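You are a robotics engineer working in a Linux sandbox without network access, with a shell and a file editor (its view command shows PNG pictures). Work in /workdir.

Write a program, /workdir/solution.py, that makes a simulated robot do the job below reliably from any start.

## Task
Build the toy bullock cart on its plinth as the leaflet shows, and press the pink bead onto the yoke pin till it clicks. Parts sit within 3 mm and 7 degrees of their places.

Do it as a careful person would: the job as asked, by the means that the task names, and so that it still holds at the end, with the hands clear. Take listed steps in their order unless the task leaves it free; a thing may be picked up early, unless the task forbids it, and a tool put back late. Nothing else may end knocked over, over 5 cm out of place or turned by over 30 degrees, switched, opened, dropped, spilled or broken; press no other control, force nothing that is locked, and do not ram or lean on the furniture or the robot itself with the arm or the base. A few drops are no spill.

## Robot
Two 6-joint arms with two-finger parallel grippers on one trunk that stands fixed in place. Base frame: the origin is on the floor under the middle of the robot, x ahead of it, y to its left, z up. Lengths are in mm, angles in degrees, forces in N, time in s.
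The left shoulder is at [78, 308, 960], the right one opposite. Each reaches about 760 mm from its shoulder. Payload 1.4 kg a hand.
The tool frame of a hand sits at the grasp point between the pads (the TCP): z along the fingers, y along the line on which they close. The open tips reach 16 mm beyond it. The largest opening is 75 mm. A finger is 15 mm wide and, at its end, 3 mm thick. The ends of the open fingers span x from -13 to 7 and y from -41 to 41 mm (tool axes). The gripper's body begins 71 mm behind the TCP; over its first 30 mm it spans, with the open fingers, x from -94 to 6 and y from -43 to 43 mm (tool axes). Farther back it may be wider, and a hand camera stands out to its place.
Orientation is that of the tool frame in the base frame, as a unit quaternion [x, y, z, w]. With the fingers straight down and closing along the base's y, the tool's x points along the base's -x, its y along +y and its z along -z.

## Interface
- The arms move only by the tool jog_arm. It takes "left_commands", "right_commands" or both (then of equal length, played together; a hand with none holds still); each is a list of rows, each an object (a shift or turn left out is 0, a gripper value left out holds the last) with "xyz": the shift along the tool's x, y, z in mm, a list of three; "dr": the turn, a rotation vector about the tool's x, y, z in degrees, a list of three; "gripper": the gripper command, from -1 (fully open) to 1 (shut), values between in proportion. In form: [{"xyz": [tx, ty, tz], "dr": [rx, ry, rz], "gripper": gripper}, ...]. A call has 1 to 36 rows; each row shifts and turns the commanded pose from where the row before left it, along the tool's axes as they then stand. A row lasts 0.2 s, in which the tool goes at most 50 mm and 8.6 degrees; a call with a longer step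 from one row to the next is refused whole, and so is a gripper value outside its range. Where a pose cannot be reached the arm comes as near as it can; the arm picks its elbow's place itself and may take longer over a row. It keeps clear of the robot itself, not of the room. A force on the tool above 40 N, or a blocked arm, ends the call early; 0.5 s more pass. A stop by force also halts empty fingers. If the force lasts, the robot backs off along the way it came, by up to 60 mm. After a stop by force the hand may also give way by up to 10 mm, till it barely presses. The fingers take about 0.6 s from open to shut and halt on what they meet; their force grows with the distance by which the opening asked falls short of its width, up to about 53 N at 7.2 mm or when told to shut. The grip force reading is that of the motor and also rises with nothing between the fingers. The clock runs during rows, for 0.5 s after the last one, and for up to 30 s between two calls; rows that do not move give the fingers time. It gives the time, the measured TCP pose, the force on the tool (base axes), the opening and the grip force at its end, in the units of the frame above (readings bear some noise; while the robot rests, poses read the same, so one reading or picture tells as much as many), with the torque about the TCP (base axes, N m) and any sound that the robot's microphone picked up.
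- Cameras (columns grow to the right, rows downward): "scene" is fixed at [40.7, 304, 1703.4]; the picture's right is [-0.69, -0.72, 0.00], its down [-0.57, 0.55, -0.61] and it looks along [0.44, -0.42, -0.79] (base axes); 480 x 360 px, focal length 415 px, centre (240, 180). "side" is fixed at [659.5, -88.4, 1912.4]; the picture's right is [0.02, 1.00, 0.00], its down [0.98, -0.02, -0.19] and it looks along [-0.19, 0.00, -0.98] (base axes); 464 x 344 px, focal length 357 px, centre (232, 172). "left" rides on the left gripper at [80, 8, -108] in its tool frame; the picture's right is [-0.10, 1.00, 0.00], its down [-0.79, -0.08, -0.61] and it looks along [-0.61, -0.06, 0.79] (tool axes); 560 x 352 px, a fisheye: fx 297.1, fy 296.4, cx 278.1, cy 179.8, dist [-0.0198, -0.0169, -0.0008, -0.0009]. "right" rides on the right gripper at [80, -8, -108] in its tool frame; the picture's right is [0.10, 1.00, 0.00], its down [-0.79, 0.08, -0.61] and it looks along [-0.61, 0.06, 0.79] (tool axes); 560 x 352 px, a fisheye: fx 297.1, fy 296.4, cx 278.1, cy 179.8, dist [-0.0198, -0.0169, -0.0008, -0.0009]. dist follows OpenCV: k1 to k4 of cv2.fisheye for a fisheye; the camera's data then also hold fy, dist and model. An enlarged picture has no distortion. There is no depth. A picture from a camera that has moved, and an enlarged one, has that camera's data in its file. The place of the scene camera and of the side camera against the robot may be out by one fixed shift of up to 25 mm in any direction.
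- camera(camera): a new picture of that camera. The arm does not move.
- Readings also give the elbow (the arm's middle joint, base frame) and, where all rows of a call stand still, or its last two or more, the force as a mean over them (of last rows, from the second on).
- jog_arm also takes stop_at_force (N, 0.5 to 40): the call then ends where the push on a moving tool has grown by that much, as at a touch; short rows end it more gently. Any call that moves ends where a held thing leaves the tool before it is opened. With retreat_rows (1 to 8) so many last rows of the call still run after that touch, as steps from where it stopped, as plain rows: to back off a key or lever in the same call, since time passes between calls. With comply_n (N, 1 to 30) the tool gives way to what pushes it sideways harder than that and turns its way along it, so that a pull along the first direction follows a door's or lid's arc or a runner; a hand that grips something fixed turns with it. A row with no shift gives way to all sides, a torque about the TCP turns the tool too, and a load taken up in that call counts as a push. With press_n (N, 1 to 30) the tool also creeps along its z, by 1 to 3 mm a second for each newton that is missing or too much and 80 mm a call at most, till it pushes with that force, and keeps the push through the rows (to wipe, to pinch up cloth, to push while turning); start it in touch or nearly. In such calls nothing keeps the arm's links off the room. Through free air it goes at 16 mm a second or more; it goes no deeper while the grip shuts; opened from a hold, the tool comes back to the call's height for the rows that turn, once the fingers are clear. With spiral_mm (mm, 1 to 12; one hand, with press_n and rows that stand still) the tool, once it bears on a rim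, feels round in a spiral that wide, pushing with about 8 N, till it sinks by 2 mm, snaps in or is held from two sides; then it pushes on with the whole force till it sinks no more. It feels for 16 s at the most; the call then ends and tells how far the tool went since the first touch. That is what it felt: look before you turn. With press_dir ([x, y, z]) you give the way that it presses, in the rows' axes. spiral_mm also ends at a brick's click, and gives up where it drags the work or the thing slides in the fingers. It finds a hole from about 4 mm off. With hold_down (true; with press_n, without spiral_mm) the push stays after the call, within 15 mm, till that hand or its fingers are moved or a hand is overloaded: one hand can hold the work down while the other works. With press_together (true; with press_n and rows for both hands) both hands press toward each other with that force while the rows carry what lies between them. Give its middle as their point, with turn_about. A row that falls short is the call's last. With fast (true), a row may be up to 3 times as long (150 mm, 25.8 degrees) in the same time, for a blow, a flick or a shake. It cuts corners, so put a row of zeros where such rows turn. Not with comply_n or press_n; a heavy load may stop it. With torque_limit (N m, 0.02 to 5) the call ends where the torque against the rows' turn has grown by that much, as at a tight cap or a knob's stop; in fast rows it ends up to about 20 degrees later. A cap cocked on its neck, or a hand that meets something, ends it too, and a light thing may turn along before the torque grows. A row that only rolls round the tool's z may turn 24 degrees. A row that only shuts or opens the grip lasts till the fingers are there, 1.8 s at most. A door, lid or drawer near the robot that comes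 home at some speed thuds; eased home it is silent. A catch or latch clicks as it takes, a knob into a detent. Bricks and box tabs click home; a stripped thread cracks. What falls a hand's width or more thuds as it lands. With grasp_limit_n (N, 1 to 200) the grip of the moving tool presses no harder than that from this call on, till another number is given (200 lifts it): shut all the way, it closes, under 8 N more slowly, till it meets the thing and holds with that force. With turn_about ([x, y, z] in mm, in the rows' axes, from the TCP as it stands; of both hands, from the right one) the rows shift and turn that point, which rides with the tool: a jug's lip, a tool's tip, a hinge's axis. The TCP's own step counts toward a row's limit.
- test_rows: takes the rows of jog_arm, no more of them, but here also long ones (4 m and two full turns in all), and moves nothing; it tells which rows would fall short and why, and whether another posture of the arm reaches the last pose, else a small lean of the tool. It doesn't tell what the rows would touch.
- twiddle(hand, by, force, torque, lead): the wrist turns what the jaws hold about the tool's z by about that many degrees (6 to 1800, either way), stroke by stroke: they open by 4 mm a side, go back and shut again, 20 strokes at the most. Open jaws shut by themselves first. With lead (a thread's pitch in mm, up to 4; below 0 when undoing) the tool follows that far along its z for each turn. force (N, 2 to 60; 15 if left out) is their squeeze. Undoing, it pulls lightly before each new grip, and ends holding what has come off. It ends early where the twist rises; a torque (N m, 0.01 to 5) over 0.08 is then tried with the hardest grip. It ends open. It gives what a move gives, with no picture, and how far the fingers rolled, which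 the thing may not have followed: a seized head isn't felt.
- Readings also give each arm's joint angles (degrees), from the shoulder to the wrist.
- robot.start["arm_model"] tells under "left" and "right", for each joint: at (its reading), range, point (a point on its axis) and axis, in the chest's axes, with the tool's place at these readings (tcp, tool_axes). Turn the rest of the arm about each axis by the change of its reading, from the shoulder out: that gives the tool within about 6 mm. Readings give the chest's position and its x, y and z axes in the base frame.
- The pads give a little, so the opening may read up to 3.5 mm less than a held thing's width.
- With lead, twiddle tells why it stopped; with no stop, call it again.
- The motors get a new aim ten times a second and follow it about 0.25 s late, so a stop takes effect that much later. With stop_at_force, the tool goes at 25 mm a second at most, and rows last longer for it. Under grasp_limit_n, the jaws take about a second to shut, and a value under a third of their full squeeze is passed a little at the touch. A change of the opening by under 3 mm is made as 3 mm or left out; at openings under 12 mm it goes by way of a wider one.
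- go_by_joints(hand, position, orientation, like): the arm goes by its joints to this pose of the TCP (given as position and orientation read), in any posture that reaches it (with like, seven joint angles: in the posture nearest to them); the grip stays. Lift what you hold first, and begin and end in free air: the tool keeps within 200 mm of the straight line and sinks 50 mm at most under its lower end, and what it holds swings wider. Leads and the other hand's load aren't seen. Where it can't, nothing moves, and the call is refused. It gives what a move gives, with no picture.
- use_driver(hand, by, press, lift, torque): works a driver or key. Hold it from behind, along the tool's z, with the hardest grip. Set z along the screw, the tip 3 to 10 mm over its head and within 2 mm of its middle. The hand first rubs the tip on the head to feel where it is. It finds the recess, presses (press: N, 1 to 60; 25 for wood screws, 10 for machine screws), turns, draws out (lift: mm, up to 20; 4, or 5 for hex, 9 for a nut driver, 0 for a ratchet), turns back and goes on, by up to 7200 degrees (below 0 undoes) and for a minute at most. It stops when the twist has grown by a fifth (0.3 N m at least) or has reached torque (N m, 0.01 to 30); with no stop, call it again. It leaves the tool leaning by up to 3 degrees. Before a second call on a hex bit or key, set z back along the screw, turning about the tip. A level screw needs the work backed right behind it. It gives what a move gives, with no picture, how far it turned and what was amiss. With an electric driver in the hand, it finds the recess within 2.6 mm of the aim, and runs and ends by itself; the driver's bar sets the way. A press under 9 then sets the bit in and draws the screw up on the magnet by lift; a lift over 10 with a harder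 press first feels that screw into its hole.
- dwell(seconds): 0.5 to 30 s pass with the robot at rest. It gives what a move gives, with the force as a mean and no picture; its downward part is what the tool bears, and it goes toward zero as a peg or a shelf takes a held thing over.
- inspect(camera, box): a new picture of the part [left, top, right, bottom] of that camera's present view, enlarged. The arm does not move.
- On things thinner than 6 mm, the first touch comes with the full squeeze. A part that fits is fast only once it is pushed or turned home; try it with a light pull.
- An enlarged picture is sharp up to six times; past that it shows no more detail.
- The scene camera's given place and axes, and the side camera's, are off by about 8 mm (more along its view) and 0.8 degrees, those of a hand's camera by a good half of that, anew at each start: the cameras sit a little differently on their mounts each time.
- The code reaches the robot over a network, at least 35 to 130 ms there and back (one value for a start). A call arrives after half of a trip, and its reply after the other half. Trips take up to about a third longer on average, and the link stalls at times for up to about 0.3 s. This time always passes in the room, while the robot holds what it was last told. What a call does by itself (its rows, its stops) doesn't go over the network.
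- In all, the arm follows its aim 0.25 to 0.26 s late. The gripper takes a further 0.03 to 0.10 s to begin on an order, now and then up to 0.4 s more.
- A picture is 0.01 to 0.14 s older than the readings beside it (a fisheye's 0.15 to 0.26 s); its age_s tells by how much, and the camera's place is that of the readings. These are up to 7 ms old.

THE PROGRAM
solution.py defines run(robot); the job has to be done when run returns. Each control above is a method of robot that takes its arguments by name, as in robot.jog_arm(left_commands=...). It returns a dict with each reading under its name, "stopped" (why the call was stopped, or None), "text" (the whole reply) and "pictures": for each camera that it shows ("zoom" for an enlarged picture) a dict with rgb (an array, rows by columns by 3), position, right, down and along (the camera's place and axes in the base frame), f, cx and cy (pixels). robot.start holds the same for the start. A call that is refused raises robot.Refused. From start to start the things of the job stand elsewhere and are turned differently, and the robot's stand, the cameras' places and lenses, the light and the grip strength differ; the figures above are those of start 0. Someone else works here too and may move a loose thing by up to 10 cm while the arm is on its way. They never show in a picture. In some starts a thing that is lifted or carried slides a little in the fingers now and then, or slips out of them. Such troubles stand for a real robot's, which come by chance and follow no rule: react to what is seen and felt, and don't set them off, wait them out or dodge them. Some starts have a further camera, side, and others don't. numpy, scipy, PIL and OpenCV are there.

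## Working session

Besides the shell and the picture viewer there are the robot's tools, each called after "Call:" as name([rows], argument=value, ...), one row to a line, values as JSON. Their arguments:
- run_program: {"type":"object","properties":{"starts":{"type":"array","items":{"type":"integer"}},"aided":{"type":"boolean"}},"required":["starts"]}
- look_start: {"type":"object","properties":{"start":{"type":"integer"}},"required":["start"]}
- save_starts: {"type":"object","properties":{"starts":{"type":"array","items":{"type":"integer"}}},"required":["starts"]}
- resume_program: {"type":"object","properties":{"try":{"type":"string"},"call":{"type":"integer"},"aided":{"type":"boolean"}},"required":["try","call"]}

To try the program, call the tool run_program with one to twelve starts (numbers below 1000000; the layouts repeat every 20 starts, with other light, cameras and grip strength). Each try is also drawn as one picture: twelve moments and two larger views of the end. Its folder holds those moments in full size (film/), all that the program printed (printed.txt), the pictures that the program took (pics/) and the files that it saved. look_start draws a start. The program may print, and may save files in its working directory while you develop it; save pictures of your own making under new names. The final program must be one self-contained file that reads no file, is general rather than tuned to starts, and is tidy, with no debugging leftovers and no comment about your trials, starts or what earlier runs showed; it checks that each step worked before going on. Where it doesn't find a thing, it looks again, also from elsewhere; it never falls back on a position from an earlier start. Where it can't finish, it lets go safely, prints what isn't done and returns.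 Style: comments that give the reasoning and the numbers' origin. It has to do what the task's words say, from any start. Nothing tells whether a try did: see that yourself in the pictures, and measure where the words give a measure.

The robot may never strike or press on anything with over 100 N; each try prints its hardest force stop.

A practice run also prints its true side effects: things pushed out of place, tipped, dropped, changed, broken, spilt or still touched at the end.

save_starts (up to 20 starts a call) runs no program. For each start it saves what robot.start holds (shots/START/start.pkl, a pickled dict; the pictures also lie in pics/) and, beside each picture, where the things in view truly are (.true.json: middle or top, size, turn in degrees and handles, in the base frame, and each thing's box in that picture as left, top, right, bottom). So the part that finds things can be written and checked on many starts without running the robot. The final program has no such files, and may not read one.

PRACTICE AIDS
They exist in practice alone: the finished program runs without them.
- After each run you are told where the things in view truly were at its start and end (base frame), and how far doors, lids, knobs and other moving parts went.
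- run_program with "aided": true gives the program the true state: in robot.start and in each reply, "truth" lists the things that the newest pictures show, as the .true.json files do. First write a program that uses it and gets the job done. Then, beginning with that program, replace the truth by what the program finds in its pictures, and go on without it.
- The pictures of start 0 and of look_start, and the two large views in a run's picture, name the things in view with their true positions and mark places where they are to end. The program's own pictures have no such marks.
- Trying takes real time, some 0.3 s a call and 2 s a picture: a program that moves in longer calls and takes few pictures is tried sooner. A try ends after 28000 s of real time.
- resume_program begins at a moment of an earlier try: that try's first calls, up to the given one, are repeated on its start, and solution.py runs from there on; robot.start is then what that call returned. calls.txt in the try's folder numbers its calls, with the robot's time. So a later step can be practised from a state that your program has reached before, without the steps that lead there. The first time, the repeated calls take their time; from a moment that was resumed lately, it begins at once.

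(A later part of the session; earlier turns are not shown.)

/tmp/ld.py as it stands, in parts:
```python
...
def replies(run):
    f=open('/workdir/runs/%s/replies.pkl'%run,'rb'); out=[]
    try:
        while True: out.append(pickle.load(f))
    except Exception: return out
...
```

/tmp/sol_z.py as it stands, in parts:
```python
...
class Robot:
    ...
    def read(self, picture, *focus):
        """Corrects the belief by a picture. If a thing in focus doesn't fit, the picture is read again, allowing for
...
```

```bash
cd /workdir && cat src/e_world.py; cat src/b_parts.py
```

```text
# ---------------------------------------------------------------- the things of the job

class Kind:
    """A shape with the ways in which it comes to rest, each as its own direction that then points up (it may be put
    down in the first few, the steady ones), its number of equal positions about z, and where it can be pinched.
    The makeshift pinches are good only for bringing it to a better place."""

    ROUND = 24

    def __init__(self, shape, rests, steady=1, folds=1, pinches=(), yaws=np.arange(0, 360, 15), flips=(0,), makeshifts=()):
        self.shape, self.pinches, self.makeshifts, self.grasps, self.round = shape, pinches, makeshifts, {}, folds == self.ROUND
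        self.copies = np.vstack([turn(Z, np.arange(folds) * 2 * np.pi / folds) @ turn(X, flip * DEG) for flip in flips])
        rests = [inverse(along(up)) if abs(unit(up)[2]) < 1 else turn(X, np.arccos(up[2])) for up in rests]
        turns = [turn(Z, DEG * yaws[:1 if self.round and abs(rest[2, 2]) > 0.999 else None]) @ rest for rest in rests]
        self.turns, self.steady_turns = np.vstack(turns), np.vstack([some[::2] for some in turns[:steady]])


def lying(degrees):
    """The upward direction of a turned part that lies with its top end raised by that angle."""
    return np.cos(degrees * DEG), 0, np.sin(degrees * DEG)


def pinches_round(axis, point, across, cost=0.0):
    """Pinches (point, line of closing, cost) all round a turned stretch."""
    return [(point, turn(axis, angle * DEG)[:3, :3] @ across, cost) for angle in range(0, 180, 15)]


BY_EDGES = 5     # the cost of such a pinch


def bar_pinches(places, height):
    """A bar is best held by two faces; if the arm can't reach so, two opposite edges will do."""
    return [((x, 0, height / 2), (0, np.cos(angle * DEG), np.sin(angle * DEG)), cost + BY_EDGES * (angle % 90 > 0)) for x, cost in places
            for angle in (0, 90, 12, -12, 22, -22, 32, -32)]


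def make_kinds():
    askew, bar, endless, neck = np.arange(-18, 19, 6), [Z, Y, -Y, -Z], Kind.ROUND, unit((24.7, 0, 5.1))

    def turned(shape, rests, steady, *heights):
        """A part that lies close by a tray's side can only be taken aslant or, if it is short, by its ends."""
        aslant = [((0, 0, heights[0][0]), (0, np.cos(angle * DEG), side * np.sin(angle * DEG)), BY_EDGES)
                  for side in (1, -1) for angle in (22, 45, 68)]
        by_ends = [(shape.middle * Z, way, BY_EDGES) for way in (Z, -Z) if shape.reach < 20]
        return Kind(shape, rests, steady, endless, [((0, 0, z), Y, cost) for z, cost in heights], makeshifts=aslant + by_ends)

    # Of a bullock that lies far off, the arm may reach only the upper edge of the base, and that only aslant.
    by_base = [((-2, 5.5 * side, 3.3), (0, side * np.sin(angle * DEG), np.cos(angle * DEG)), BY_EDGES + angle / 5)
               for side in (1, -1) for angle in (25, 38, 48, 56)]
    return {
        'leaflet': Kind(leaflet_shape(), [Z], yaws=askew),
        'left tray': Kind(left_tray_shape(), [Z], yaws=askew),
        'right tray': Kind(right_tray_shape(), [Z], yaws=askew),
        'plinth': Kind(plinth_shape(), [Z], 1, 1, pinches_round(Z, (BED_X + PEG_X, 0, 61), Y), np.arange(0, 360, 10)),
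        'bullock': Kind(bullock_shape(), [Z, Y, -Y, (-0.79, 0, 0.62)], 3, 1,
                        [pinch for x in (-24, -12, -3, 8) for pinch in pinches_round(X, (x, 0, BACK), Y, -min(x + 12, 0) / 8)]
                        + pinches_round(neck, (37, 0, 52.9), Y, 4)[::2] + [((x, y, 3.3), Z, 4) for x in (-2, 30) for y in (-6, 6)]
                        + [((x, y, 21), X if y else Y, 4) for x in (19.9, -24) for y in (-7, 0, 7)], makeshifts=by_base),
        'bed': Kind(bed_shape(), [(-0.09, 0, 1), Z, -Z], 1, 1, [((x, 0, DECK / 2), Y, 0) for x in (-20, 20)]
                    + [pinch for y in (-46, 46) for pinch in pinches_round(Y, (0, y, AXLE_Z), X, 3)]),
        'wheel': Kind(wheel_shape(), [lying(80), lying(-80), X], 2, endless, [((37, 0, 0), Z, 0)], flips=(0, 180)),
        'linchpin': turned(linchpin_shape(), [lying(0), Z, -Z, lying(22)], 1, (9, 0)),
        'driver': turned(driver_shape(), [lying(0), Z, -Z], 1, (57.5, 0.3), (31, 0), (9, 0.5)),
        'churn': turned(churn_shape(), [lying(-8), Z, -Z, lying(28)], 1, (42.5, 0), (14.5, 0.3)),
        'red stake': turned(stake_shape('red'), [lying(0), Z], 1, (34, 0), (22, 0.2)),
        'yellow stake': turned(stake_shape('yellow'), [lying(0), Z], 1, (34, 0), (22, 0.2)),
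        'rail': Kind(rail_shape(), bar, 3, 2, bar_pinches([(0, 0), (10, 0.3), (30, 1)], 8)),
        'yoke': Kind(yoke_shape(), bar, 3, 2, bar_pinches([(12, 0.5), (17, 0), (34, 1)], 6.7)),
        'bead': turned(bead_shape(), [lying(0), Z, lying(78), -Z], 3, (9.5, 0)),
    }


class Thing(Node):
    def __init__(self, world, name):
        self.kind = world.kinds[name]
        super().__init__(world, name, self.kind.shape)
        self.homes = []         # (tray, pose on it): where such a part is kept
        self.seats = []         # (base, pose on it): where it belongs
        self.checked = True     # false while its pose is only a guess from afar
        self.support = 0.0      # the share of its edges that showed when it was last found
        self.large = self.shape.reach > 140         # plinth, trays and leaflet, which can only stand flat on the table
        self.good = world.GOOD - 0.08 * (name in ('bullock', 'plinth', 'bed'))      # many of their edges are faint
        self.grips = []         # (hand, grasp): how it has been taken so far
        self.must_click = name == 'bead'        # till the click has been heard

    def jolt(self, size):
        """Allows for a push: what lies loose slides and turns; what is held or fitted may tilt, too."""
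        if self.parent is None:
            level = 0.03 if self.large else 0.4
            self.loosen(size * np.array([level, level, 1]) * 150 / (60 + self.shape.reach), size * np.array([2.5, 2.5, level]))
        else:
            self.loosen(2.5 * size, 1.2 * size)


class World(Belief):
    """All things on the table, and how they are found in pictures."""

    def __init__(self):
        super().__init__()
        self.kinds, self.hands = make_kinds(), []
        self.table = Node(self, 'table')
        self.leaflet, self.left_tray, self.right_tray, self.plinth = (
            Thing(self, name) for name in ('leaflet', 'left tray', 'right tray', 'plinth'))

        left, right, across = self.left_tray, self.right_tray, turn(Z, -90 * DEG)
        self.parts = []
        for name, tray, pose in (
                [('bed', left, shift(BED_AT) @ across)]
                + [('wheel', left, shift(place) @ along(X)) for place in WHEELS_AT]
                + [('red stake' if 0 < k < 5 else 'yellow stake', right, shift(place)) for k, place in enumerate(STAKES_AT)]
                + [('rail', right, shift(place) @ across) for place in RAILS_AT] + [('yoke', right, shift(YOKE_AT) @ across)]):
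            self.parts.append(Thing(self, name))
            self.parts[-1].homes = [(tray, pose)]
            self.parts[-1].put(tray, pose, 1.5, np.array([1.2, 1.2, 0.4]))
        self.bed, self.racked = self.parts[0], list(self.parts)
        self.plinth_place, self.plinth_stops = np.eye(4), []        # where it is to stand, and where it may on the way
        for name, tray, holes in (('bullock', None, []), ('bullock', None, []), ('driver', right, RIGHT_HOLES),
                                  ('churn', right, RIGHT_HOLES), ('bead', None, []), ('linchpin', left, LEFT_HOLES),
                                  ('linchpin', left, LEFT_HOLES)):
            self.parts.append(Thing(self, name))
            self.parts[-1].homes = [(tray, shift(*hole, 0)) for hole in holes]

    def named(self, name):
        return [part for part in self.parts if part.name == name]

    def hide(self, thing):
        self.scenery = [other for other in self.scenery if not other.rides_on(thing)]

    def lose(self, thing):
        """A thing that isn't where it was believed to be has no place till it is found again."""
        self.hide(thing)
        thing.hand_over(None)
        thing.checked = False

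    def ground(self, points, without=()):
        """The height of what lies under the points: table, tray, plinth or bed."""
        height = np.full(points.shape[:-1], float(TABLE_TOP))
        for slab, half, top in ((self.left_tray, TRAY_HALF, 0), (self.right_tray, TRAY_HALF, 0), (self.plinth, PLINTH_HALF, SLAB),
                                (self.bed, DECK_HALF, DECK)):
            if slab in self.scenery and slab not in without and (slab is not self.bed or slab.parent is not None):
                height[np.all(abs(carry(inverse(slab.pose()), points)[..., :2]) < half, -1)] = slab.pose()[2, 3] + top
        return height

    def settle(self, shape, poses):
        """The poses, raised or lowered till the shape just touches the ground."""
        points = carry(poses, shape.extremes)
        ground = TABLE_TOP if shape.reach > 140 else self.ground(points)
        return shift((ground - points[..., 2]).max(-1)[..., None] * Z) @ poses

    def overhang(self, thing):
        """How far a loose thing's middle lies beyond all that it could rest on. From one side, a turned part looks
        much the same whether it leans toward the camera or away; only a pose that it can keep is likely."""
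        points = carry(thing.pose(), thing.shape.points)
        heights = np.maximum(points[:, 2] - self.ground(points), 0)
        feet = points[heights < heights.min() + 1.5 + 0.15 * thing.shape.reach] - thing.middle()
        return max(0, -(feet[:, :2] @ unit(SPREAD_OUT[::9, :2]).T).max(0).min()) * (thing.parent is None)

    def on_table(self, points, margins):
        """Whether the points lie over the table, at least that far from its near edge and from its sides."""
        low, high = self.table.shape.points.min(0)[:2] + margins, self.table.shape.points.max(0)[:2] - margins
        points = carry(inverse(self.table.pose()), points)[..., :2]
        return np.all((points > low) & (points < high), -1)

    def see_table(self, pictures):
        """Takes the rectangle round all large blue patches before the robot for the table; its near edge sets the direction."""
        points = []
        for picture in pictures:
            hue = opponent(picture.reduced(2).rgb)[..., 1:]
            blue = cv2.morphologyEx(np.uint8(np.all((hue < (-0.05, -0.07)) & (hue > -0.5), -1)), cv2.MORPH_OPEN, np.ones((5, 5)))
            _, labels, sizes, _ = cv2.connectedComponentsWithStats(blue)
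            for label in np.flatnonzero(sizes[1:, 4] > 0.02 * blue.size):
                patch = picture.level_points(2 * np.argwhere(labels == label + 1)[:, ::-1] + 0.5, TABLE_TOP)
                if np.mean(np.all(abs(patch[:, :2] - (600, 0)) < (250, 500), 1)) > 0.1:
                    points.append(patch)
        points = np.vstack(points)
        points = points[(abs(points[:, 0] - 550) < 350) & (abs(points[:, 1]) < 900)]
        poses = shift(0, -50, TABLE_TOP) @ turn(Z, np.arange(-10, 10, 0.5) * DEG)
        points = carry(inverse(poses), points[ConvexHull(points[:, :2]).vertices])
        best = np.argmax(points[..., 0].min(1))
        (near, right, _), left = points[best].min(0), points[best, :, 1].max()
        self.table.shape = Shape([box('table', (near, near + 900), (right, left), (-1, 0))], 50, 100)
        self.place(self.table, None, poses[best], 0, 0)

    def place(self, thing, parent, local, degrees, mm):
        """Enters a thing as found there, with the parts that are racked on it or fitted to it."""
        thing.put(parent, local, degrees, mm)
        self.hide(thing)
        self.scenery += [thing] + [part for part in self.parts if part is not thing and part.rides_on(thing)]

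    def try_out(self, thing, odds, parent, local):
        """Enters a thing at a guessed pose and fits it to the picture. Returns the share of its edges found."""
        picture = odds.picture
        if parent is not None:
            self.place(thing, parent, local, 2, np.array([0.5, 0.5, 0.3]))
        elif thing.large:
            self.place(thing, None, local, np.array([0.1, 0.1, 8]), np.array([40, 40, 0.1]))
        else:
            # Near the edge of a tray it may well lean on that edge.
            uneven = np.ptp(self.ground(thing.shape.reach * SPREAD_OUT + carry(local, thing.shape.middle))) > 0
            self.place(thing, None, local, np.array([14, 14, 20] if uneven else [4, 4, 20]), np.array([25, 25, 5 if uneven else 1.2]))
        group = [other for other in self.scenery if other.rides_on(thing)]
        pixels = thing.shape.reach * picture.focal / picture.project(thing.middle())[1]
        moved = np.zeros(len(self.spread))
        for size in [size for size in (4, 2) if pixels > 25 * size]:
            moved = self.fit(picture.reduced(size), group, self.spread, moved, [(4, 3, 2.5, 2), (2.5, 2, 1.5)], 150)[0]
        _, self.spread, edges = self.fit(picture, group, self.spread, moved, [(3, 2.5, 2), (2, 1.5, 1.2)], 250)
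        return sum(e.support * e.worth.sum() for e in edges) / (sum(e.worth.sum() for e in edges) + 2)

    def find(self, thing, all_odds, allowed, believed=()):
        """Seeks a thing in these pictures, at the allowed points, and enters it if it is there."""
        shape, guesses = thing.shape, []
        for odds in all_odds:
            for seed in odds.seeds(shape, allowed, 2 if thing.large else 5):
                guesses += [(score, odds, None, pose) for score, pose in odds.best_poses(
                    shape, thing.kind.turns, seed, lambda poses: self.settle(shape, poses), 3)]
            for base, local in [*thing.homes, *thing.seats, *believed]:
                pose = local if base is None else base.pose() @ local
                if (base is None or base in self.scenery) and allowed(carry(pose, shape.middle)):
                    guesses.append((1.2 * odds.score(shape, pose[None], 1)[0], odds, base, local))
        before, best, least = self.remember(), (0, None), 0.12 * np.median([shape.face(way)[2] for way in (50, 100, 150)])
        for score, odds, parent, local in sorted(guesses, key=lambda guess: -guess[0])[:5 if thing.large else 15]:
            if 0.55 * score > best[0]:      # else it could hardly win
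                thing.support = support = self.try_out(thing, odds, parent, local)
                merit = odds.score(shape, thing.pose()[None], 0.5)[0] * support ** 3
                DEBUG.append((thing.name, score, support, merit, thing.middle()))
                if support > self.FAIR + 0.05 and merit > least and self.on_table(thing.middle(), (-5, 20)):
                    # Of two poses that fit alike, the one in a rack or seat is the likelier.
                    merit *= max(0.4, 1 - self.overhang(thing) / 8) if parent is None else 1.3
                    if merit > best[0]:
                        best = merit, self.remember()
                self.restore(before)
        if best[0] > 0:
            self.restore(best[1])
            for odds in all_odds:
                odds.add([other for other in self.scenery if other.rides_on(thing)])
        return best[0] > 0


DEBUG = []


# ---------------------------------------------------------------- what things look like
# Sizes in mm, measured in enlarged pictures of the parts.

# Usual colour (RGB), and how much brightness and hue vary with the light (as logarithms).
PAINTS = {
    'unknown': (90, 90, 90, 1.2, 0.6),
    'table': (82, 102, 119, 0.4, 0.1),
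    'tray': (157, 119, 79, 0.3, 0.09),
    'maroon': (84, 42, 34, 0.35, 0.15),
    'black': (30, 22, 20, 0.5, 0.17),
    'hole': (50, 26, 13, 0.5, 0.4),
    'peg': (165, 128, 86, 0.35, 0.11),
    'orange': (215, 113, 44, 0.25, 0.2),
    'red': (130, 42, 28, 0.35, 0.28),
    'yellow': (160, 118, 33, 0.35, 0.27),
    'green': (50, 92, 49, 0.35, 0.2),
    'blue': (49, 69, 119, 0.35, 0.2),
    'pink': (176, 68, 107, 0.35, 0.2),
    'white': (186, 175, 159, 0.3, 0.08),
    'paper': (180, 170, 159, 0.3, 0.08),
    'brass': (100, 80, 42, 0.5, 0.22),
    'skin': (145, 85, 50, 0.3, 0.15),
    'grey': (66, 63, 62, 0.6, 0.08),
}
PAINT_NUMBER = {name: number for number, name in enumerate(PAINTS)}

TABLE_TOP = 740
TRAY_HEIGHT = 16
PLINTH_HALF = np.array([138, 64])
SLAB, POST_TOP = ~15.50, ~66.00          # heights of the plinth's top and of its posts
POCKET_X, POCKET_Y, POCKET_FLOOR = ~62.00, ~38.00, ~9.50
BED_X = ~-71.60                        # where the middle of the bed lies on the plinth
PEG_X = ~51.40                         # the plinth's pegs, from the middle of the bed
DECK, DECK_HALF = ~8.98, np.array([60, 30])       # thickness of the bed, and half its length and width
STAKE_X, STAKE_Y, RIDER_X = ~43.98, ~22.50, ~22.01
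AXLE_Z, PIN_Y = ~-7.65, ~59.42            # the axle's height, and the cross holes in it
HUB, BOLSTER = ~9.90, ~30.08             # half the length of a hub, and of the block that it rests against
YOKE_X, POLE_TOP, SEAT_TOP = ~165.10, ~8.35, ~14.24
STAKE_TOP = ~39.83
BACK = ~47.55                          # height of the axis of a bullock's body


def peg(length, radius=2.5):
    """The profile of a peg with a pointed end, up to the shoulder at height 0."""
    return [(0, -length, 'peg'), (~1.38, -length, 'peg'), (radius, ~1.46 - length, 'peg'), (radius, 0, 'peg')]


def plinth_shape():
    (long, wide), half_x, half_y = PLINTH_HALF, ~35.50, ~13.50
    back, front = POCKET_X - half_x, POCKET_X + half_x
    solids = [box('maroon', (-long, back), (-wide, wide), (0, SLAB)), box('maroon', (front, long), (-wide, wide), (0, SLAB)),
              box('maroon', (back, front), (-wide, wide), (0, POCKET_FLOOR))]
    for ys in ((-wide, -POCKET_Y - half_y), (half_y - POCKET_Y, POCKET_Y - half_y), (POCKET_Y + half_y, wide)):
        solids.append(box('maroon', (back, front), ys, (POCKET_FLOOR, SLAB)))
    for side, zs in itertools.product((1, -1), ((~0.08, ~1.70), (~10.88, ~12.29))):       # lines of the painted band
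        solids.append(box('peg', (-135, 135), (side * wide, side * (wide + 0.05)), zs))
    for x in (BED_X - PEG_X, BED_X + PEG_X):
        solids.append(Lathe('black', [(~9.19, SLAB), (~7.63, ~21.39), (~5.84, ~39.26), (~7.64, ~58.57), (~7.95, POST_TOP),
                                      (2.6, POST_TOP), (2.6, ~73.13, 'peg'), (1.5, 74.7, 'peg'), (0, 74.7, 'peg')], shift(x, 0, 0)))
    solids.append(Lathe('black', [(~6.29, SLAB), (~4.41, ~22.24), (~2.87, ~38.53), (~4.60, ~58.88), (~5.61, POST_TOP), (0, POST_TOP)],
                        shift(BED_X + YOKE_X, 0, 0)))
    return Shape(solids, 1.5, 3)


def bed_shape():
    (long, wide), pole, block, seat, stub, pin = DECK_HALF, ~5.12, ~7.51, ~3.01, ~4.87, ~2.46
    solids = [box('orange', (-long, long), (-wide, wide), (0, DECK)),
              box('orange', (long, 234 - long), (-pole, pole), (0, POLE_TOP)),
              box('maroon', (-block, block), (-BOLSTER, BOLSTER), (~-15.82, 0)),
              box('peg', (YOKE_X - seat, YOKE_X + seat), (-seat, seat), (POLE_TOP, SEAT_TOP)),
              Lathe('peg', [(pin, SEAT_TOP), (pin, ~23.26), (1.6, 25), (0, 25)], shift(YOKE_X, 0, 0))]
    for side in (1, -1):
        solids += [Lathe('peg', [(stub, BOLSTER), (stub, ~68.39), (3, 71), (0, 71)], along(side * Y, (0, 0, AXLE_Z))),
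                   mouth((0, side * PIN_Y, AXLE_Z + stub - 0.1), ~2.08)]
        solids += [mouth((x, y, DECK), ~2.91) for x, y in ((side * PEG_X, 0), (side * RIDER_X, 0), (0, side * STAKE_Y),
                                                        (STAKE_X, side * STAKE_Y), (-STAKE_X, side * STAKE_Y))]
    return Shape(solids)


def wheel_shape():
    inner, side, tyre, outer, bore, nose, belly = ~33.83, ~3.97, ~2.99, ~41.34, ~6.40, ~8.27, ~10.69
    shoulder, lip = ~2.41, ~40.26
    solids = [Lathe('red', [(inner, -side), (lip, -side), (outer, -tyre), (outer, tyre, 'black'), (lip, side), (inner, side),
                            (inner, -side)]),
              Lathe('green', [(bore, -HUB), (nose, -HUB), (belly, -shoulder), (belly, shoulder), (nose, HUB), (bore, HUB),
                              (bore, -HUB)])]
    for angle in np.arange(8) * 45 * DEG:
        way = np.array([np.cos(angle), np.sin(angle), 0])
        solids.append(rod('yellow', 10 * way, inner * way, ~2.17))
    return Shape(solids, 1.5)


def linchpin_shape():
    pin, length, top = ~1.88, ~10.96, ~18.18
    return Shape([Lathe('brass', [(0, -length), (~0.42, -length), (pin, ~-9.94), (pin, 0), (~4.73, 0), (~5.62, ~1.41), (~5.93, ~13.45),
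                                  (~3.97, top), (0, top)])], 0.6, 1.5)


def stake_shape(paint):
    return Shape([Lathe(paint, peg(9) + [
        (~5.78, 0), (~5.82, ~3.99), (~4.70, ~7.69, 'black'), (~5.61, ~11.70), (~5.86, ~26.07), (~4.90, ~31.95), (~5.48, ~35.53, 'black'),
        (~5.53, ~35.59), (~6.02, STAKE_TOP), (~2.39, STAKE_TOP), (~2.59, ~48.97, 'peg'), (~0.62, 52, 'peg'), (0, 52, 'peg')])], 0.8, 2)


def churn_shape():
    return Shape([Lathe('blue', peg(9) + [
        (~7.89, 0), (~12.12, ~5.63), (~13.70, ~13.89), (~13.38, ~16.99, 'white'), (~12.13, ~21.99), (~5.98, ~30.43), (~6.81, ~35.01),
        (~9.11, ~39.53), (~9.47, ~45.95), (0, 47)])])


def driver_shape():
    top = ~64.45
    return Shape([Lathe('white', peg(9) + [
        (~10.92, 0), (~11.96, ~5.98), (~10.42, ~20.04), (~10.28, ~23.86, 'pink'), (~10.98, ~34.04), (~4.96, ~40.92), (~7.18, ~43.78, 'skin'),
        (~7.97, ~53.33, 'skin'), (~8.98, ~53.08, 'pink'), (~12.15, ~57.24, 'pink'), (~9.76, top, 'pink'), (0, top, 'pink')])])


def bead_shape():
    top = ~19.07
    return Shape([Lathe('pink', [(0, 0), (~2.69, 0, 'hole'), (~6.39, 0), (~7.58, ~3.48), (~7.47, ~13.99), (~6.07, ~15.77), (~3.43, top),
                                 (0, top)])], 0.6, 1.5)


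def rail_shape():
    return Shape([box('green', (-56, 56), (-6, 6), (0, 8))] + [mouth((x, 0, 8), ~2.75) for x in (-STAKE_X, 0, STAKE_X)])


def yoke_shape():
    long, wide, high, hole = ~57.81, ~5.70, ~6.67, ~3.33
    return Shape([box('blue', (-long, long), (-wide, wide), (0, high)), box('hole', (-hole, hole), (-hole, hole), (high, high + 0.04))])


def bullock_shape():
    long, wide, base = ~34.40, ~13.03, ~6.64
    solids = [box('green', (-long, long), (-wide, wide), (0, base)),
              Lathe('white', [(0, ~-37.72), (~7.62, ~-36.77), (~12.35, ~-31.29), (~13.70, ~-17.76), (~14.11, ~-15.85, 'yellow'),
                              (~14.15, ~2.20, 'red'), (~13.64, ~4.06, 'yellow'), (~13.68, ~17.03), (~12.15, ~24.72), (0, ~37.16)],
                    along(X, (0, 0, BACK))),
              ball('white', (~13.16, 0, ~62.35), ~7.78),
              rod('white', (~20.85, 0, ~49.59), (~45.58, 0, ~54.70), ~7.92, ~7.30),
              Lathe('white', [(0, ~-1.93), (~3.97, 0), (~8.46, ~7.07), (~5.07, ~23.40), (~4.36, ~27.40, 'black'), (0, 24, 'black')],
                    along((1, 0, ~-0.62), (~44.94, 0, ~60.72))),
              rod('black', (~-39.39, 0, ~49.51), (~-39.58, 0, ~25.95), 1.3)]
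    for side in (1, -1):
        horn = [(~48.12, side * ~4.40, ~62.57), (~48.11, side * ~10.83, ~68.79), (~48.07, side * ~11.20, ~77.50), (~49.17, side * ~6.34, 85)]
        solids += [rod('orange', horn[i], horn[i + 1], 2.6 - 0.6 * i, 2 - 0.6 * i) for i in range(3)]
        solids += [Lathe('white', [(~3.75, base), (~3.55, ~10.47, 'black'), (~2.95, ~19.56), (~5.59, 42)], shift(x, side * ~6.98, 0))
                   for x in (~19.90, ~-24.00)]
    return Shape(solids, 1.3)


# The trays: origin in the middle of the top; x runs from the near edge to the far one.
LEFT_HOLES = [(~-110.05, ~65.11), (~-110.04, ~0.04)]
RIGHT_HOLES = [(~-85.12, ~-49.90), (~-85.26, ~-108.16)]
BED_AT = (65, 60, 20)
WHEELS_AT = [(-50, 65.5, 29.2), (-50, -59.5, 29.2)]
STAKES_AT = [(x, y, 0) for x in (-105.5, -55.5) for y in (105, 55, 5)]       # the first and the last are yellow
RAILS_AT = [(-0.5, 63, 8), (44.5, 63, 8)]
YOKE_AT = (89.5, 63.5, 8)
TRAY_HALF = np.array([140, 135])


def tray_shape(holes, radius, battens):
    return Shape([box('tray', *np.outer(TRAY_HALF, (-1, 1)), (-TRAY_HEIGHT, 0))] + [mouth((x, y, 0), radius) for x, y in holes]
                 + [box('tray', xs, (y - 3, y + 3), (0, height)) for xs, y, height in battens], 2, 4)


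def left_tray_shape():
    return tray_shape(LEFT_HOLES, ~2.48, [((~29.78, ~100.30), y, BED_AT[2]) for y in (~26.59, ~97.05)])


def right_tray_shape():
    return tray_shape(RIGHT_HOLES, ~3.26, [((~-18.69, ~108.78), y, YOKE_AT[2]) for y in (~40.96, ~85.80)])


# A finger in tool axes, with its pad at y = 0. Each level is z, then the spans in x and in y.
FINGER = np.array([(-71, -85, 7, 3, 23), (-56.2, -69.3, 8.5, 3.2, 22.5), (-12.8, -31.8, 8, 0.85, 5.9), (14.6, -7.2, 7, 0, 2.4),
                   (16, -3.4, 4.7, 0, 1.8)])


def finger_spans(z):
    return [np.interp(z, FINGER[:, 0], span) for span in FINGER.T[1:]]


def finger_shape(side):
    rings = [[(x, side * y, level[0]) for x in level[1:3] for y in level[3:]] for level in FINGER]
    return Shape([Block('grey', low + high) for low, high in zip(rings, rings[1:])], 1, 3)


def palm_shape():
    """The gripper's body, with the camera on its stalk and the motor that rolls it."""
    return Shape([box('grey', (-94, 6), (-50, 50), (-90, -71)), rod('grey', (-44, 0, -90), (-44, 0, -200), 29),
                  box('grey', (-20, 76), (-9, 9), (-124, -114))], 8, 8)


def leaflet_shape():
    """A board that leans back on a stand. The origin is the middle of its lower edge."""
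    wide, back, high = ~210.00, ~143.00, ~270.00
    return Shape([Block('paper', [(x + thick, y, z) for x, z in ((0, 0), (back, high)) for thick in (0, 3) for y in (-wide, wide)]),
                  box('paper', (3, ~190.00), (-wide, wide), (0, 3))], 4, 8)
```

```bash
cd /workdir; cat x4.py; cat hook.py; cat build.py; grep -l test_rows *.py
```

```text
def experiment(job):
    import os, json, sys
    start = os.getcwd().split('start')[-1]
    plan = json.load(open('/workdir/plan.json'))
    plan = plan.get(start, plan.get('all', {}))
    if 'only' in plan:
        if not job.plinth_ready:
            try:
                job.place_plinth()
            except Trouble as trouble:
                log('TROUBLE', trouble); job.free_hands(False); job.place_plinth()
        steps = {name: stations for name, stations in leaflet_steps(job.world)}
        old = dict(job.steps)
        job.steps = [(name, old.get(name, steps[name])[:count]) for name, count in plan['only']]
    job.PATIENCE = plan.get('patience', 4)
    while True:
        try:
            return job.build()
        except Trouble:
            name = job.next_step()[0]
            log('TROUBLE', 'giving up on', name)
            if name in ('plinth', 'bed', 'check') or not plan.get('skip'):
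                raise
            job.steps = [step for step in job.steps if step[0] != name]
            job.free_hands(True)


def run(robot):
    import sys; sys.path.insert(0,'/workdir'); import hook
    hook.main(globals(),robot)
"""dev hook: appended to the built solution; records replies, draws pictures, logs"""
import sys,os,time,pickle,numpy as np,cv2
sys.path.insert(0,'/workdir')
import dev
LOG=[]
class Rec:
    def __init__(s,robot): s.robot=robot; s.start=robot.start; s.Refused=robot.Refused; s.n=0; s.t=0; s.t0=time.time(); s.limit=json.load(open('/workdir/plan.json')).get('limit',9000); s.f=open('replies.pkl','wb'); pickle.dump(('start',{},robot.start),s.f)
    def __getattr__(s,name):
        def call(**k):
            if time.time()-s.t0>s.limit: raise TimeoutError
            r=getattr(s.robot,name)(**k); s.n+=1; s.t=r.get('t',s.t); pickle.dump((name,k,r),s.f); s.f.flush(); s.last=r; return r
        return call
class Replay:
    class Refused(Exception): pass
    def __init__(s,run,upto=10**9): s.f=open('/workdir/runs/%s/replies.pkl'%run,'rb'); s.start=pickle.load(s.f)[2]; s.n=0; s.t=0; s.upto=upto
    def __getattr__(s,name):
        def call(**k):
            if s.n>=s.upto: raise EOFError
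            n,k0,r=pickle.load(s.f); s.n+=1; s.t=r.get('t',s.t); s.last=r
            if n!=name: raise EOFError('diverged at %d: %s vs %s'%(s.n,n,name))
            return r
        return call
def install(ns,robot,draw='o'):
    t0=time.time(); np.set_printoptions(suppress=True,linewidth=200,legacy='1.25')
    LOG[:]=[open('log.txt','w')]
    def log(*w):
        print('[%d %.0f/%.0f]'%(robot.n,robot.t,time.time()-t0),*w,flush=True,file=LOG[0])
        if w and w[0]=='TROUBLE': print(robot.n,*w[1:])
    ns['log']=log
    if draw: os.makedirs(draw,exist_ok=True)
    look=ns['Robot'].read
    def look2(self,picture,*focus):
        p=look(self,picture,*focus); camera=p.camera
        if draw:
            p.raw=robot.last['pictures']['zoom']['rgb']
            im=dev.overlay(self.world,p,scale=1.5,flip=camera.hand is not None,edges=getattr(p,'edges',[]))
            cv2.imwrite('%s/%04d.jpg'%(draw,robot.n),im[...,::-1],[1,88])
        log('    look',camera.name,'j%d'%p.jolt,' '.join('%s %.2f'%(t.name.split()[-1][:5],v) for t,v in p.support.items() if t in focus or v<.45 and t.name!='finger'))
        return p
    ns['Robot'].read=look2
    find=ns['World'].find
    def find2(self,thing,odds,allowed,*a):
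        del ns['DEBUG'][:]; r=find(self,thing,odds,allowed,*a); b=sorted(ns['DEBUG'],key=lambda d:-d[3])[:2]
        log('    find',thing.name,r,(thing.middle().round(),thing.pose()[:3,2].round(2)) if r else '',['%.0f %.2f %.0f'%d[1:4] for d in b]); return r
    ns['World'].find=find2
    return log


import io,types,traceback,json,glob
def dump(ns,job,path):
    class P(pickle.Pickler):
        def persistent_id(s,o):
            if isinstance(o,(Rec,Replay)): return ('robot',)
            if isinstance(o,type) and ns.get(o.__name__) is o and o.__module__==ns['Job'].__module__: return ('class',o.__name__)
            for k,v in named.items():
                if o is v: return ('obj',k)
        def reducer_override(s,o):
            if type(o).__module__==ns['Job'].__module__ and ns.get(type(o).__name__) is type(o):
                return (blank,(type(o),),o.__dict__)
            return NotImplemented
    w=job.world; named={}
    for k,v in w.kinds.items(): named['k'+k]=v; named['s'+k]=v.shape
    ids={id(v):k for k,v in named.items()}
    def pid(s,o):
        if isinstance(o,(Rec,Replay)): return ('robot',)
        if isinstance(o,type) and ns.get(o.__name__) is o and o.__module__==ns['Job'].__module__: return ('class',o.__name__)
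        if id(o) in ids: return ('obj',ids[id(o)])
    P.persistent_id=pid
    P(open(path,'wb')).dump(job)
def blank(c): return object.__new__(c)
def load(ns,robot,path):
    kinds=ns['make_kinds']()
    class U(pickle.Unpickler):
        def persistent_load(s,p):
            if p[0]=='robot': return robot
            if p[0]=='class': return ns[p[1]]
            return kinds[p[1][1:]] if p[1][0]=='k' else kinds[p[1][1:]].shape
    return U(open(path,'rb')).load()
def main(ns,robot,draw='o'):
    robot=Rec(robot); log=install(ns,robot,draw); os.makedirs('ck',exist_ok=True); job=None
    t=robot.start.get('t',0)
    if t>0:   # resumed: take the checkpoint with this robot time
        for f in sorted(glob.glob('/workdir/runs/*/ck/*.json'),reverse=True):
            c=json.load(open(f))
            if c['start']==os.getcwd().split('start')[-1] and abs(c['t']-t)<0.06:
                job=load(ns,robot,f[:-5]+'.pkl'); robot.n=c['n']; robot.t=t; log('resumed',f); break
        else: print('no checkpoint for t',t); return
    def checkpoint(job):
        dump(ns,job,'ck/%04d.pkl'%robot.n); json.dump(dict(t=robot.t,n=robot.n,start=os.getcwd().split('start')[-1]),open('ck/%04d.json'%robot.n,'w')); log('CHECKPOINT',robot.n,len(job.fitted))
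    ns['checkpoint']=checkpoint
    job=job or ns['Job'](robot)
    try: ns.get('experiment',ns['Job'].build)(job); end='DONE'
    except Exception as e: traceback.print_exc(file=LOG[0]); end='FAILED %r'%e
    log(end); print(end,'fitted',len(job.fitted),'calls',robot.n,'t %.0f'%robot.t)
import sys,dev
tail=open(sys.argv[1]).read() if len(sys.argv)>1 else ''
open('/workdir/solution.py','w').write(dev.source()+tail)
x5.py
```

```bash
cd /workdir && cat /tmp/ld.py; cat ed.py; grep -n "robot's body\|itself" runs/028_start29/log.txt | head -20; cat src/a_geometry.py | sed -n 1,140p
```

```text
import sys,os; sys.path.insert(0,'/workdir')
import dev,hook,pickle,numpy as np,time,cv2
ns=dev.load(); globals().update(ns)
np.set_printoptions(suppress=True,linewidth=200,precision=2,legacy='1.25')
class R:
    class Refused(Exception): pass
def ck(run,n): return hook.load(ns,R(),'/workdir/runs/%s/ck/%04d.pkl'%(run,n))
def replies(run):
    f=open('/workdir/runs/%s/replies.pkl'%run,'rb'); out=[]
    try:
        while True: out.append(pickle.load(f))
    except Exception: return out
def after(run,c,upto):
    rob=hook.Replay(run,upto)
    for _ in range(c): pickle.load(rob.f)
    rob.n=c; job=hook.load(ns,rob,'/workdir/runs/%s/ck/%04d.pkl'%(run,c)); ns['log']=lambda *w:None
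    try: job.build()
    except EOFError as e: print('  end',e)
    return job
def nearest(job,hand,without=None,n=3,joints=None):
    room=Room(job.world,without); q=hand.joints if joints is None else joints
    c,r=job.balls(hand,q[None],hand.width); g=np.array([room.gaps(c[:,k:k+1],r[k:k+1])[0] for k in range(len(HAND_BALLS)+6)])
    for k in np.argsort(g)[:n]: print('   ball',HAND_BALLS[k].round() if k<len(HAND_BALLS) else 'arm%d'%(k-len(HAND_BALLS)),'at',c[0,k].round(),'gap %.1f'%g[k])
def edit(p,*pairs):
    p=p if '/' in p or p.endswith('.py') else [f for f in __import__('glob').glob('/workdir/src/%s*.py'%p)][0]
    s=open(p).read()
    for pair in pairs:
        if len(pair)==3:
            a,z,b=pair; assert s.count(a)==1,(p,a,s.count(a)); i=s.index(a); j=s.index(z,i+1) if z else len(s); s=s[:i]+b+s[j:]
        else:
            a,b=pair; assert s.count(a)==1,(p,a,s.count(a)); s=s.replace(a,b)
    open(p,'w').write(s)
import collections
import itertools

import cv2
import numpy as np
from scipy.spatial import ConvexHull, cKDTree
from scipy.spatial.distance import cdist
from scipy.spatial.transform import Rotation

X, Y, Z = np.eye(3)
DEG = np.pi / 180


class Trouble(Exception):
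    """A step didn't go as planned; the message tells what was seen or felt."""


# ---------------------------------------------------------------- poses (4 x 4 matrices, mm)

def unit(v):
    v = np.asarray(v, float)
    return v / np.maximum(np.linalg.norm(v, axis=-1, keepdims=True), 1e-12)


def frame(rotation=np.eye(3), position=(0, 0, 0)):
    """A pose, or a stack of poses, from rotation matrices and positions."""
    rotation, position = np.asarray(rotation, float), np.asarray(position, float)
    pose = np.zeros(np.broadcast_shapes(rotation.shape[:-2], position.shape[:-1]) + (4, 4))
    pose[..., :3, :3], pose[..., :3, 3], pose[..., 3, 3] = rotation, position, 1
    return pose


def shift(*position):
    return frame(position=position[0] if len(position) == 1 else position)


def turn(axis, angle=1.0):
    """The turn about an axis by an angle in radians, or by each of an array of angles."""
    vector = np.asarray(angle, float)[..., None] * np.asarray(axis, float)
    return frame(Rotation.from_rotvec(vector.reshape(-1, 3)).as_matrix().reshape(vector.shape[:-1] + (3, 3)))


def inverse(pose):
    rotation = np.swapaxes(pose[..., :3, :3], -1, -2)
    return frame(rotation, -(rotation @ pose[..., :3, 3:])[..., 0])


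def carry(pose, points):
    """Points of a frame, given in the frame that its pose is given in."""
    return np.asarray(points, float) @ np.swapaxes(pose[..., :3, :3], -1, -2) + (
        pose[..., None, :3, 3] if pose.ndim > 2 else pose[:3, 3])


def rotvec(pose):
    return Rotation.from_matrix(pose[..., :3, :3]).as_rotvec()


def small_pose(step):
    """The pose for six numbers: a rotation vector and a shift."""
    return shift(step[3:]) @ turn(step[:3])


def adjoint(pose):
    """Maps a small motion in a frame's own axes to the same motion about the origin of the outer frame."""
    rotation = pose[:3, :3]
    return np.block([[rotation, np.zeros((3, 3))], [np.cross(pose[:3, 3], rotation.T).T, rotation]])


def along(axis, position=(0, 0, 0)):
    """A frame whose z lies along the axis."""
    z = unit(axis)
    x = unit(np.cross(Y if abs(z[1]) < 0.9 else X, z))
    return frame(np.c_[x, np.cross(z, x), z], position)


def angle_between(a, b):
    return np.arccos(np.clip(np.sum(unit(a) * unit(b), -1), -1, 1))


def dot(a, b):
    return np.einsum('...i,...i->...', a, b)


def spread_out(count):
    """Directions spread evenly over the sphere."""
    z, angle = np.linspace(-1, 1, count), np.arange(count) * np.pi * (3 - np.sqrt(5))
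    return np.c_[np.sqrt(1 - z * z) * np.cos(angle), np.sqrt(1 - z * z) * np.sin(angle), z]


SPREAD_OUT = spread_out(200)


# ---------------------------------------------------------------- solids

class Lathe:
    """A turned solid. The profile runs from bottom to top as (radius, height[, paint up to here])."""

    def __init__(self, paint, profile, pose=np.eye(4)):
        self.pose, self.paints = pose, []
        for point in profile[1:]:
            self.paints.append(PAINT_NUMBER[point[2] if len(point) > 2 else paint])
        self.profile = np.array([point[:2] for point in profile], float)


class Block:
    """The convex hull of some corners."""

    def __init__(self, paint, corners):
        self.paint, self.corners = PAINT_NUMBER[paint], np.array(corners, float)


def box(paint, xs, ys, zs):
    return Block(paint, list(itertools.product(xs, ys, zs)))


def rod(paint, start, end, radius, end_radius=None):
    length = np.linalg.norm(np.subtract(end, start))
    return Lathe(paint, [(0, 0), (radius, 0), (end_radius or radius, length), (0, length)],
                 along(np.subtract(end, start), start))


def ball(paint, centre, radius, length=None, axis=Z):
    arc = np.linspace(0, np.pi, 9)
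    return Lathe(paint, list(zip(radius * np.sin(arc), -(length or radius) * np.cos(arc))), along(axis, centre))


def mouth(centre, radius, axis=Z):
    """A hole as it looks from outside: a dark disc that lies just on the surface."""
    return Lathe('hole', [(radius, 0), (radius, 0.03), (0, 0.04)], along(axis, centre))


def steps(length, spacing, least=1):
    """Fractions that divide a length evenly."""
    count = max(least, int(length / spacing + 0.63))
    return (np.arange(count) + 0.5) / count


class Shape:
    """A rigid set of solids, laid out for ray casting, for finding its edges and for clearance checks."""
```

```bash
cd /workdir && cat x5.py | head -60; grep -n "TROUBLE" runs/028_start29/log.txt | cut -c1-260 | head -40; python - <<'E'
exec(open('/tmp/ld.py').read())
rs=replies('028_start29')
for i,(n,a,r) in enumerate(rs):
    ks=[k for k in r if 'reach' in k or 'body' in str(k)]
    if ks or (r.get('stopped') and 'body' in str(r.get('stopped'))):
        print(i,n,ks,[r[k] for k in ks],r.get('stopped'))
E
```

```text
def run(robot):
    import pickle, time
    job = Job(robot); L, R = job.hands; out = []; rng = np.random.default_rng(0); t0 = time.time()
    def chain(s,q):
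        P=link_poses(s,q); return np.array([P[0][:3,3],P[1][:3,3],P[2][:3,3],P[3][:3,3],P[5][:3,3]])
    def dist(a,b):
        t=np.linspace(0,1,12)[:,None,None]; A=(a[:-1]+t*(a[1:]-a[:-1])).reshape(-1,3); B=(b[:-1]+t*(b[1:]-b[:-1])).reshape(-1,3)
        return np.linalg.norm(A[:,None]-B,axis=-1).min()
    L.go([np.array([10,0,90,60,0,0])*DEG])
    for q in ([38,25,75,60,0,0],[45,20,90,40,-30,90],[30,20,80,65,25,-90]):
        R.go([np.array(q)*DEG]); R.send([{}]*3); n=0
        while n<50:
            g=np.array([rng.uniform(-60,0),rng.uniform(-10,55),rng.uniform(50,120),rng.uniform(-10,80),rng.uniform(-60,60),rng.uniform(-110,110)])*DEG
            path=np.linspace(L.aim,g,200); d=np.array([dist(chain(1,p),chain(-1,R.joints)) for p in path[::5]])
            if d.min()>90: continue
            a,b=5*np.argmax(d<260),5*np.argmax(d<90)
            rows=L.rows([path[a]],1)
            fine=list(np.linspace(path[a],path[b],37-len(rows))[1:])
            qs=list(np.linspace(L.aim,path[a],len(rows)+1)[1:])+fine
            P=link_poses(1,np.array([L.aim]+qs))[-1]; M=inverse(P[:-1])@P[1:]
            rows=[{'xyz':x,'dr':r} for x,r in zip(M[:,:3,3].tolist(),(rotvec(M)/DEG).tolist())]
            r=robot.test_rows(left_commands=rows); n+=1
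            out.append((np.array(qs),R.joints.copy(),r['text'])); pickle.dump(out,open('out.pkl','wb'))
            if time.time()-t0>400: return
    print(time.time()-t0, out[0][2], out[1][2], sep='\n')
73:[65 155/221] TROUBLE the bullock slipped out of the right hand
315:[249 471/715] TROUBLE a move of the right arm ended early: right hand out of reach, approached as far as the arm can
320:[253 476/723] TROUBLE a move of the right arm ended early: right hand out of reach, approached as far as the arm can
336:[271 515/771] TROUBLE a move of the right arm ended early: right hand out of reach, approached as far as the arm can
341:[275 520/779] TROUBLE a move of the right arm ended early: right hand out of reach, approached as far as the arm can
342:[275 520/779] TROUBLE giving up on wheel
358:[292 560/824] TROUBLE a move of the right arm ended early: right hand out of reach, approached as far as the arm can
863:[658 1160/1658] TROUBLE a move of the left arm ended early: left hand out of reach, approached as far as the arm can
868:[662 1166/1667] TROUBLE a move of the left arm ended early: left hand out of reach, approached as far as the arm can
889:[686 1226/1729] TROUBLE a move of the left arm ended early: left hand out of reach, approached as far as the arm can
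894:[690 1231/1738] TROUBLE a move of the left arm ended early: left hand out of reach, approached as far as the arm can
895:[690 1231/1738] TROUBLE giving up on red stake
1053:[810 1434/2018] TROUBLE a move of the left arm ended early: left hand out of reach, approached as far as the arm can
1059:[814 1441/2067] TROUBLE there is no way to take the bead to its place
1075:[827 1522/2184] TROUBLE a move of the left arm ended early: left hand out of reach, approached as far as the arm can
1084:[836 1554/2232] TROUBLE a move of the left arm ended early: left hand out of reach, approached as far as the arm can
1085:[836 1554/2232] TROUBLE giving up on bead
249 jog_arm ['right hand out of reach, approached as far as the arm can'] ["row 21 (row 21: the arm would meet the robot's body; short by 8.0 mm and 4.0 degrees)"] None
253 jog_arm ['right hand out of reach, approached as far as the arm can'] ["row 1 (row 1: the arm would meet the robot's body; short by 11.0 mm and 5.0 degrees)"] None
271 jog_arm ['right hand out of reach, approached as far as the arm can'] ["row 1 (row 1: the arm would meet the robot's body; short by 11.0 mm and 5.0 degrees)"] None
275 jog_arm ['right hand out of reach, approached as far as the arm can'] ["row 1 (row 1: the arm would meet the robot's body; short by 11.0 mm and 5.0 degrees)"] None
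292 jog_arm ['right hand out of reach, approached as far as the arm can'] ["row 1 (row 1: the arm would meet the robot's body; short by 5.0 mm and 6.0 degrees)"] None
658 jog_arm ['left hand out of reach, approached as far as the arm can'] ["row 25 (row 25: the arm would meet the robot's body; short by 16.0 mm and 8.0 degrees)"] None
662 jog_arm ['left hand out of reach, approached as far as the arm can'] ["row 1 (row 1: the arm would meet the robot's body; short by 10.0 mm and 6.0 degrees)"] None
686 jog_arm ['left hand out of reach, approached as far as the arm can'] ["row 24 (row 24: the arm would meet the robot's body; short by 6.0 mm and 3.0 degrees)"] None
690 jog_arm ['left hand out of reach, approached as far as the arm can'] ["row 1 (row 1: the arm would meet the robot's body; short by 14.0 mm and 7.0 degrees)"] None
810 jog_arm ['left hand out of reach, approached as far as the arm can'] ["row 7 (row 7: the arm would meet the robot's body; short by 13.0 mm and 0.0 degrees)"] None
827 jog_arm ['left hand out of reach, approached as far as the arm can'] ["row 2 (row 2: the arm would meet the robot's body; short by 4.0 mm and 1.0 degrees)"] None
836 jog_arm ['left hand out of reach, approached as far as the arm can'] ["row 5 (row 5: the arm would meet the robot's body; short by 13.0 mm and 0.0 degrees)"] None
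```

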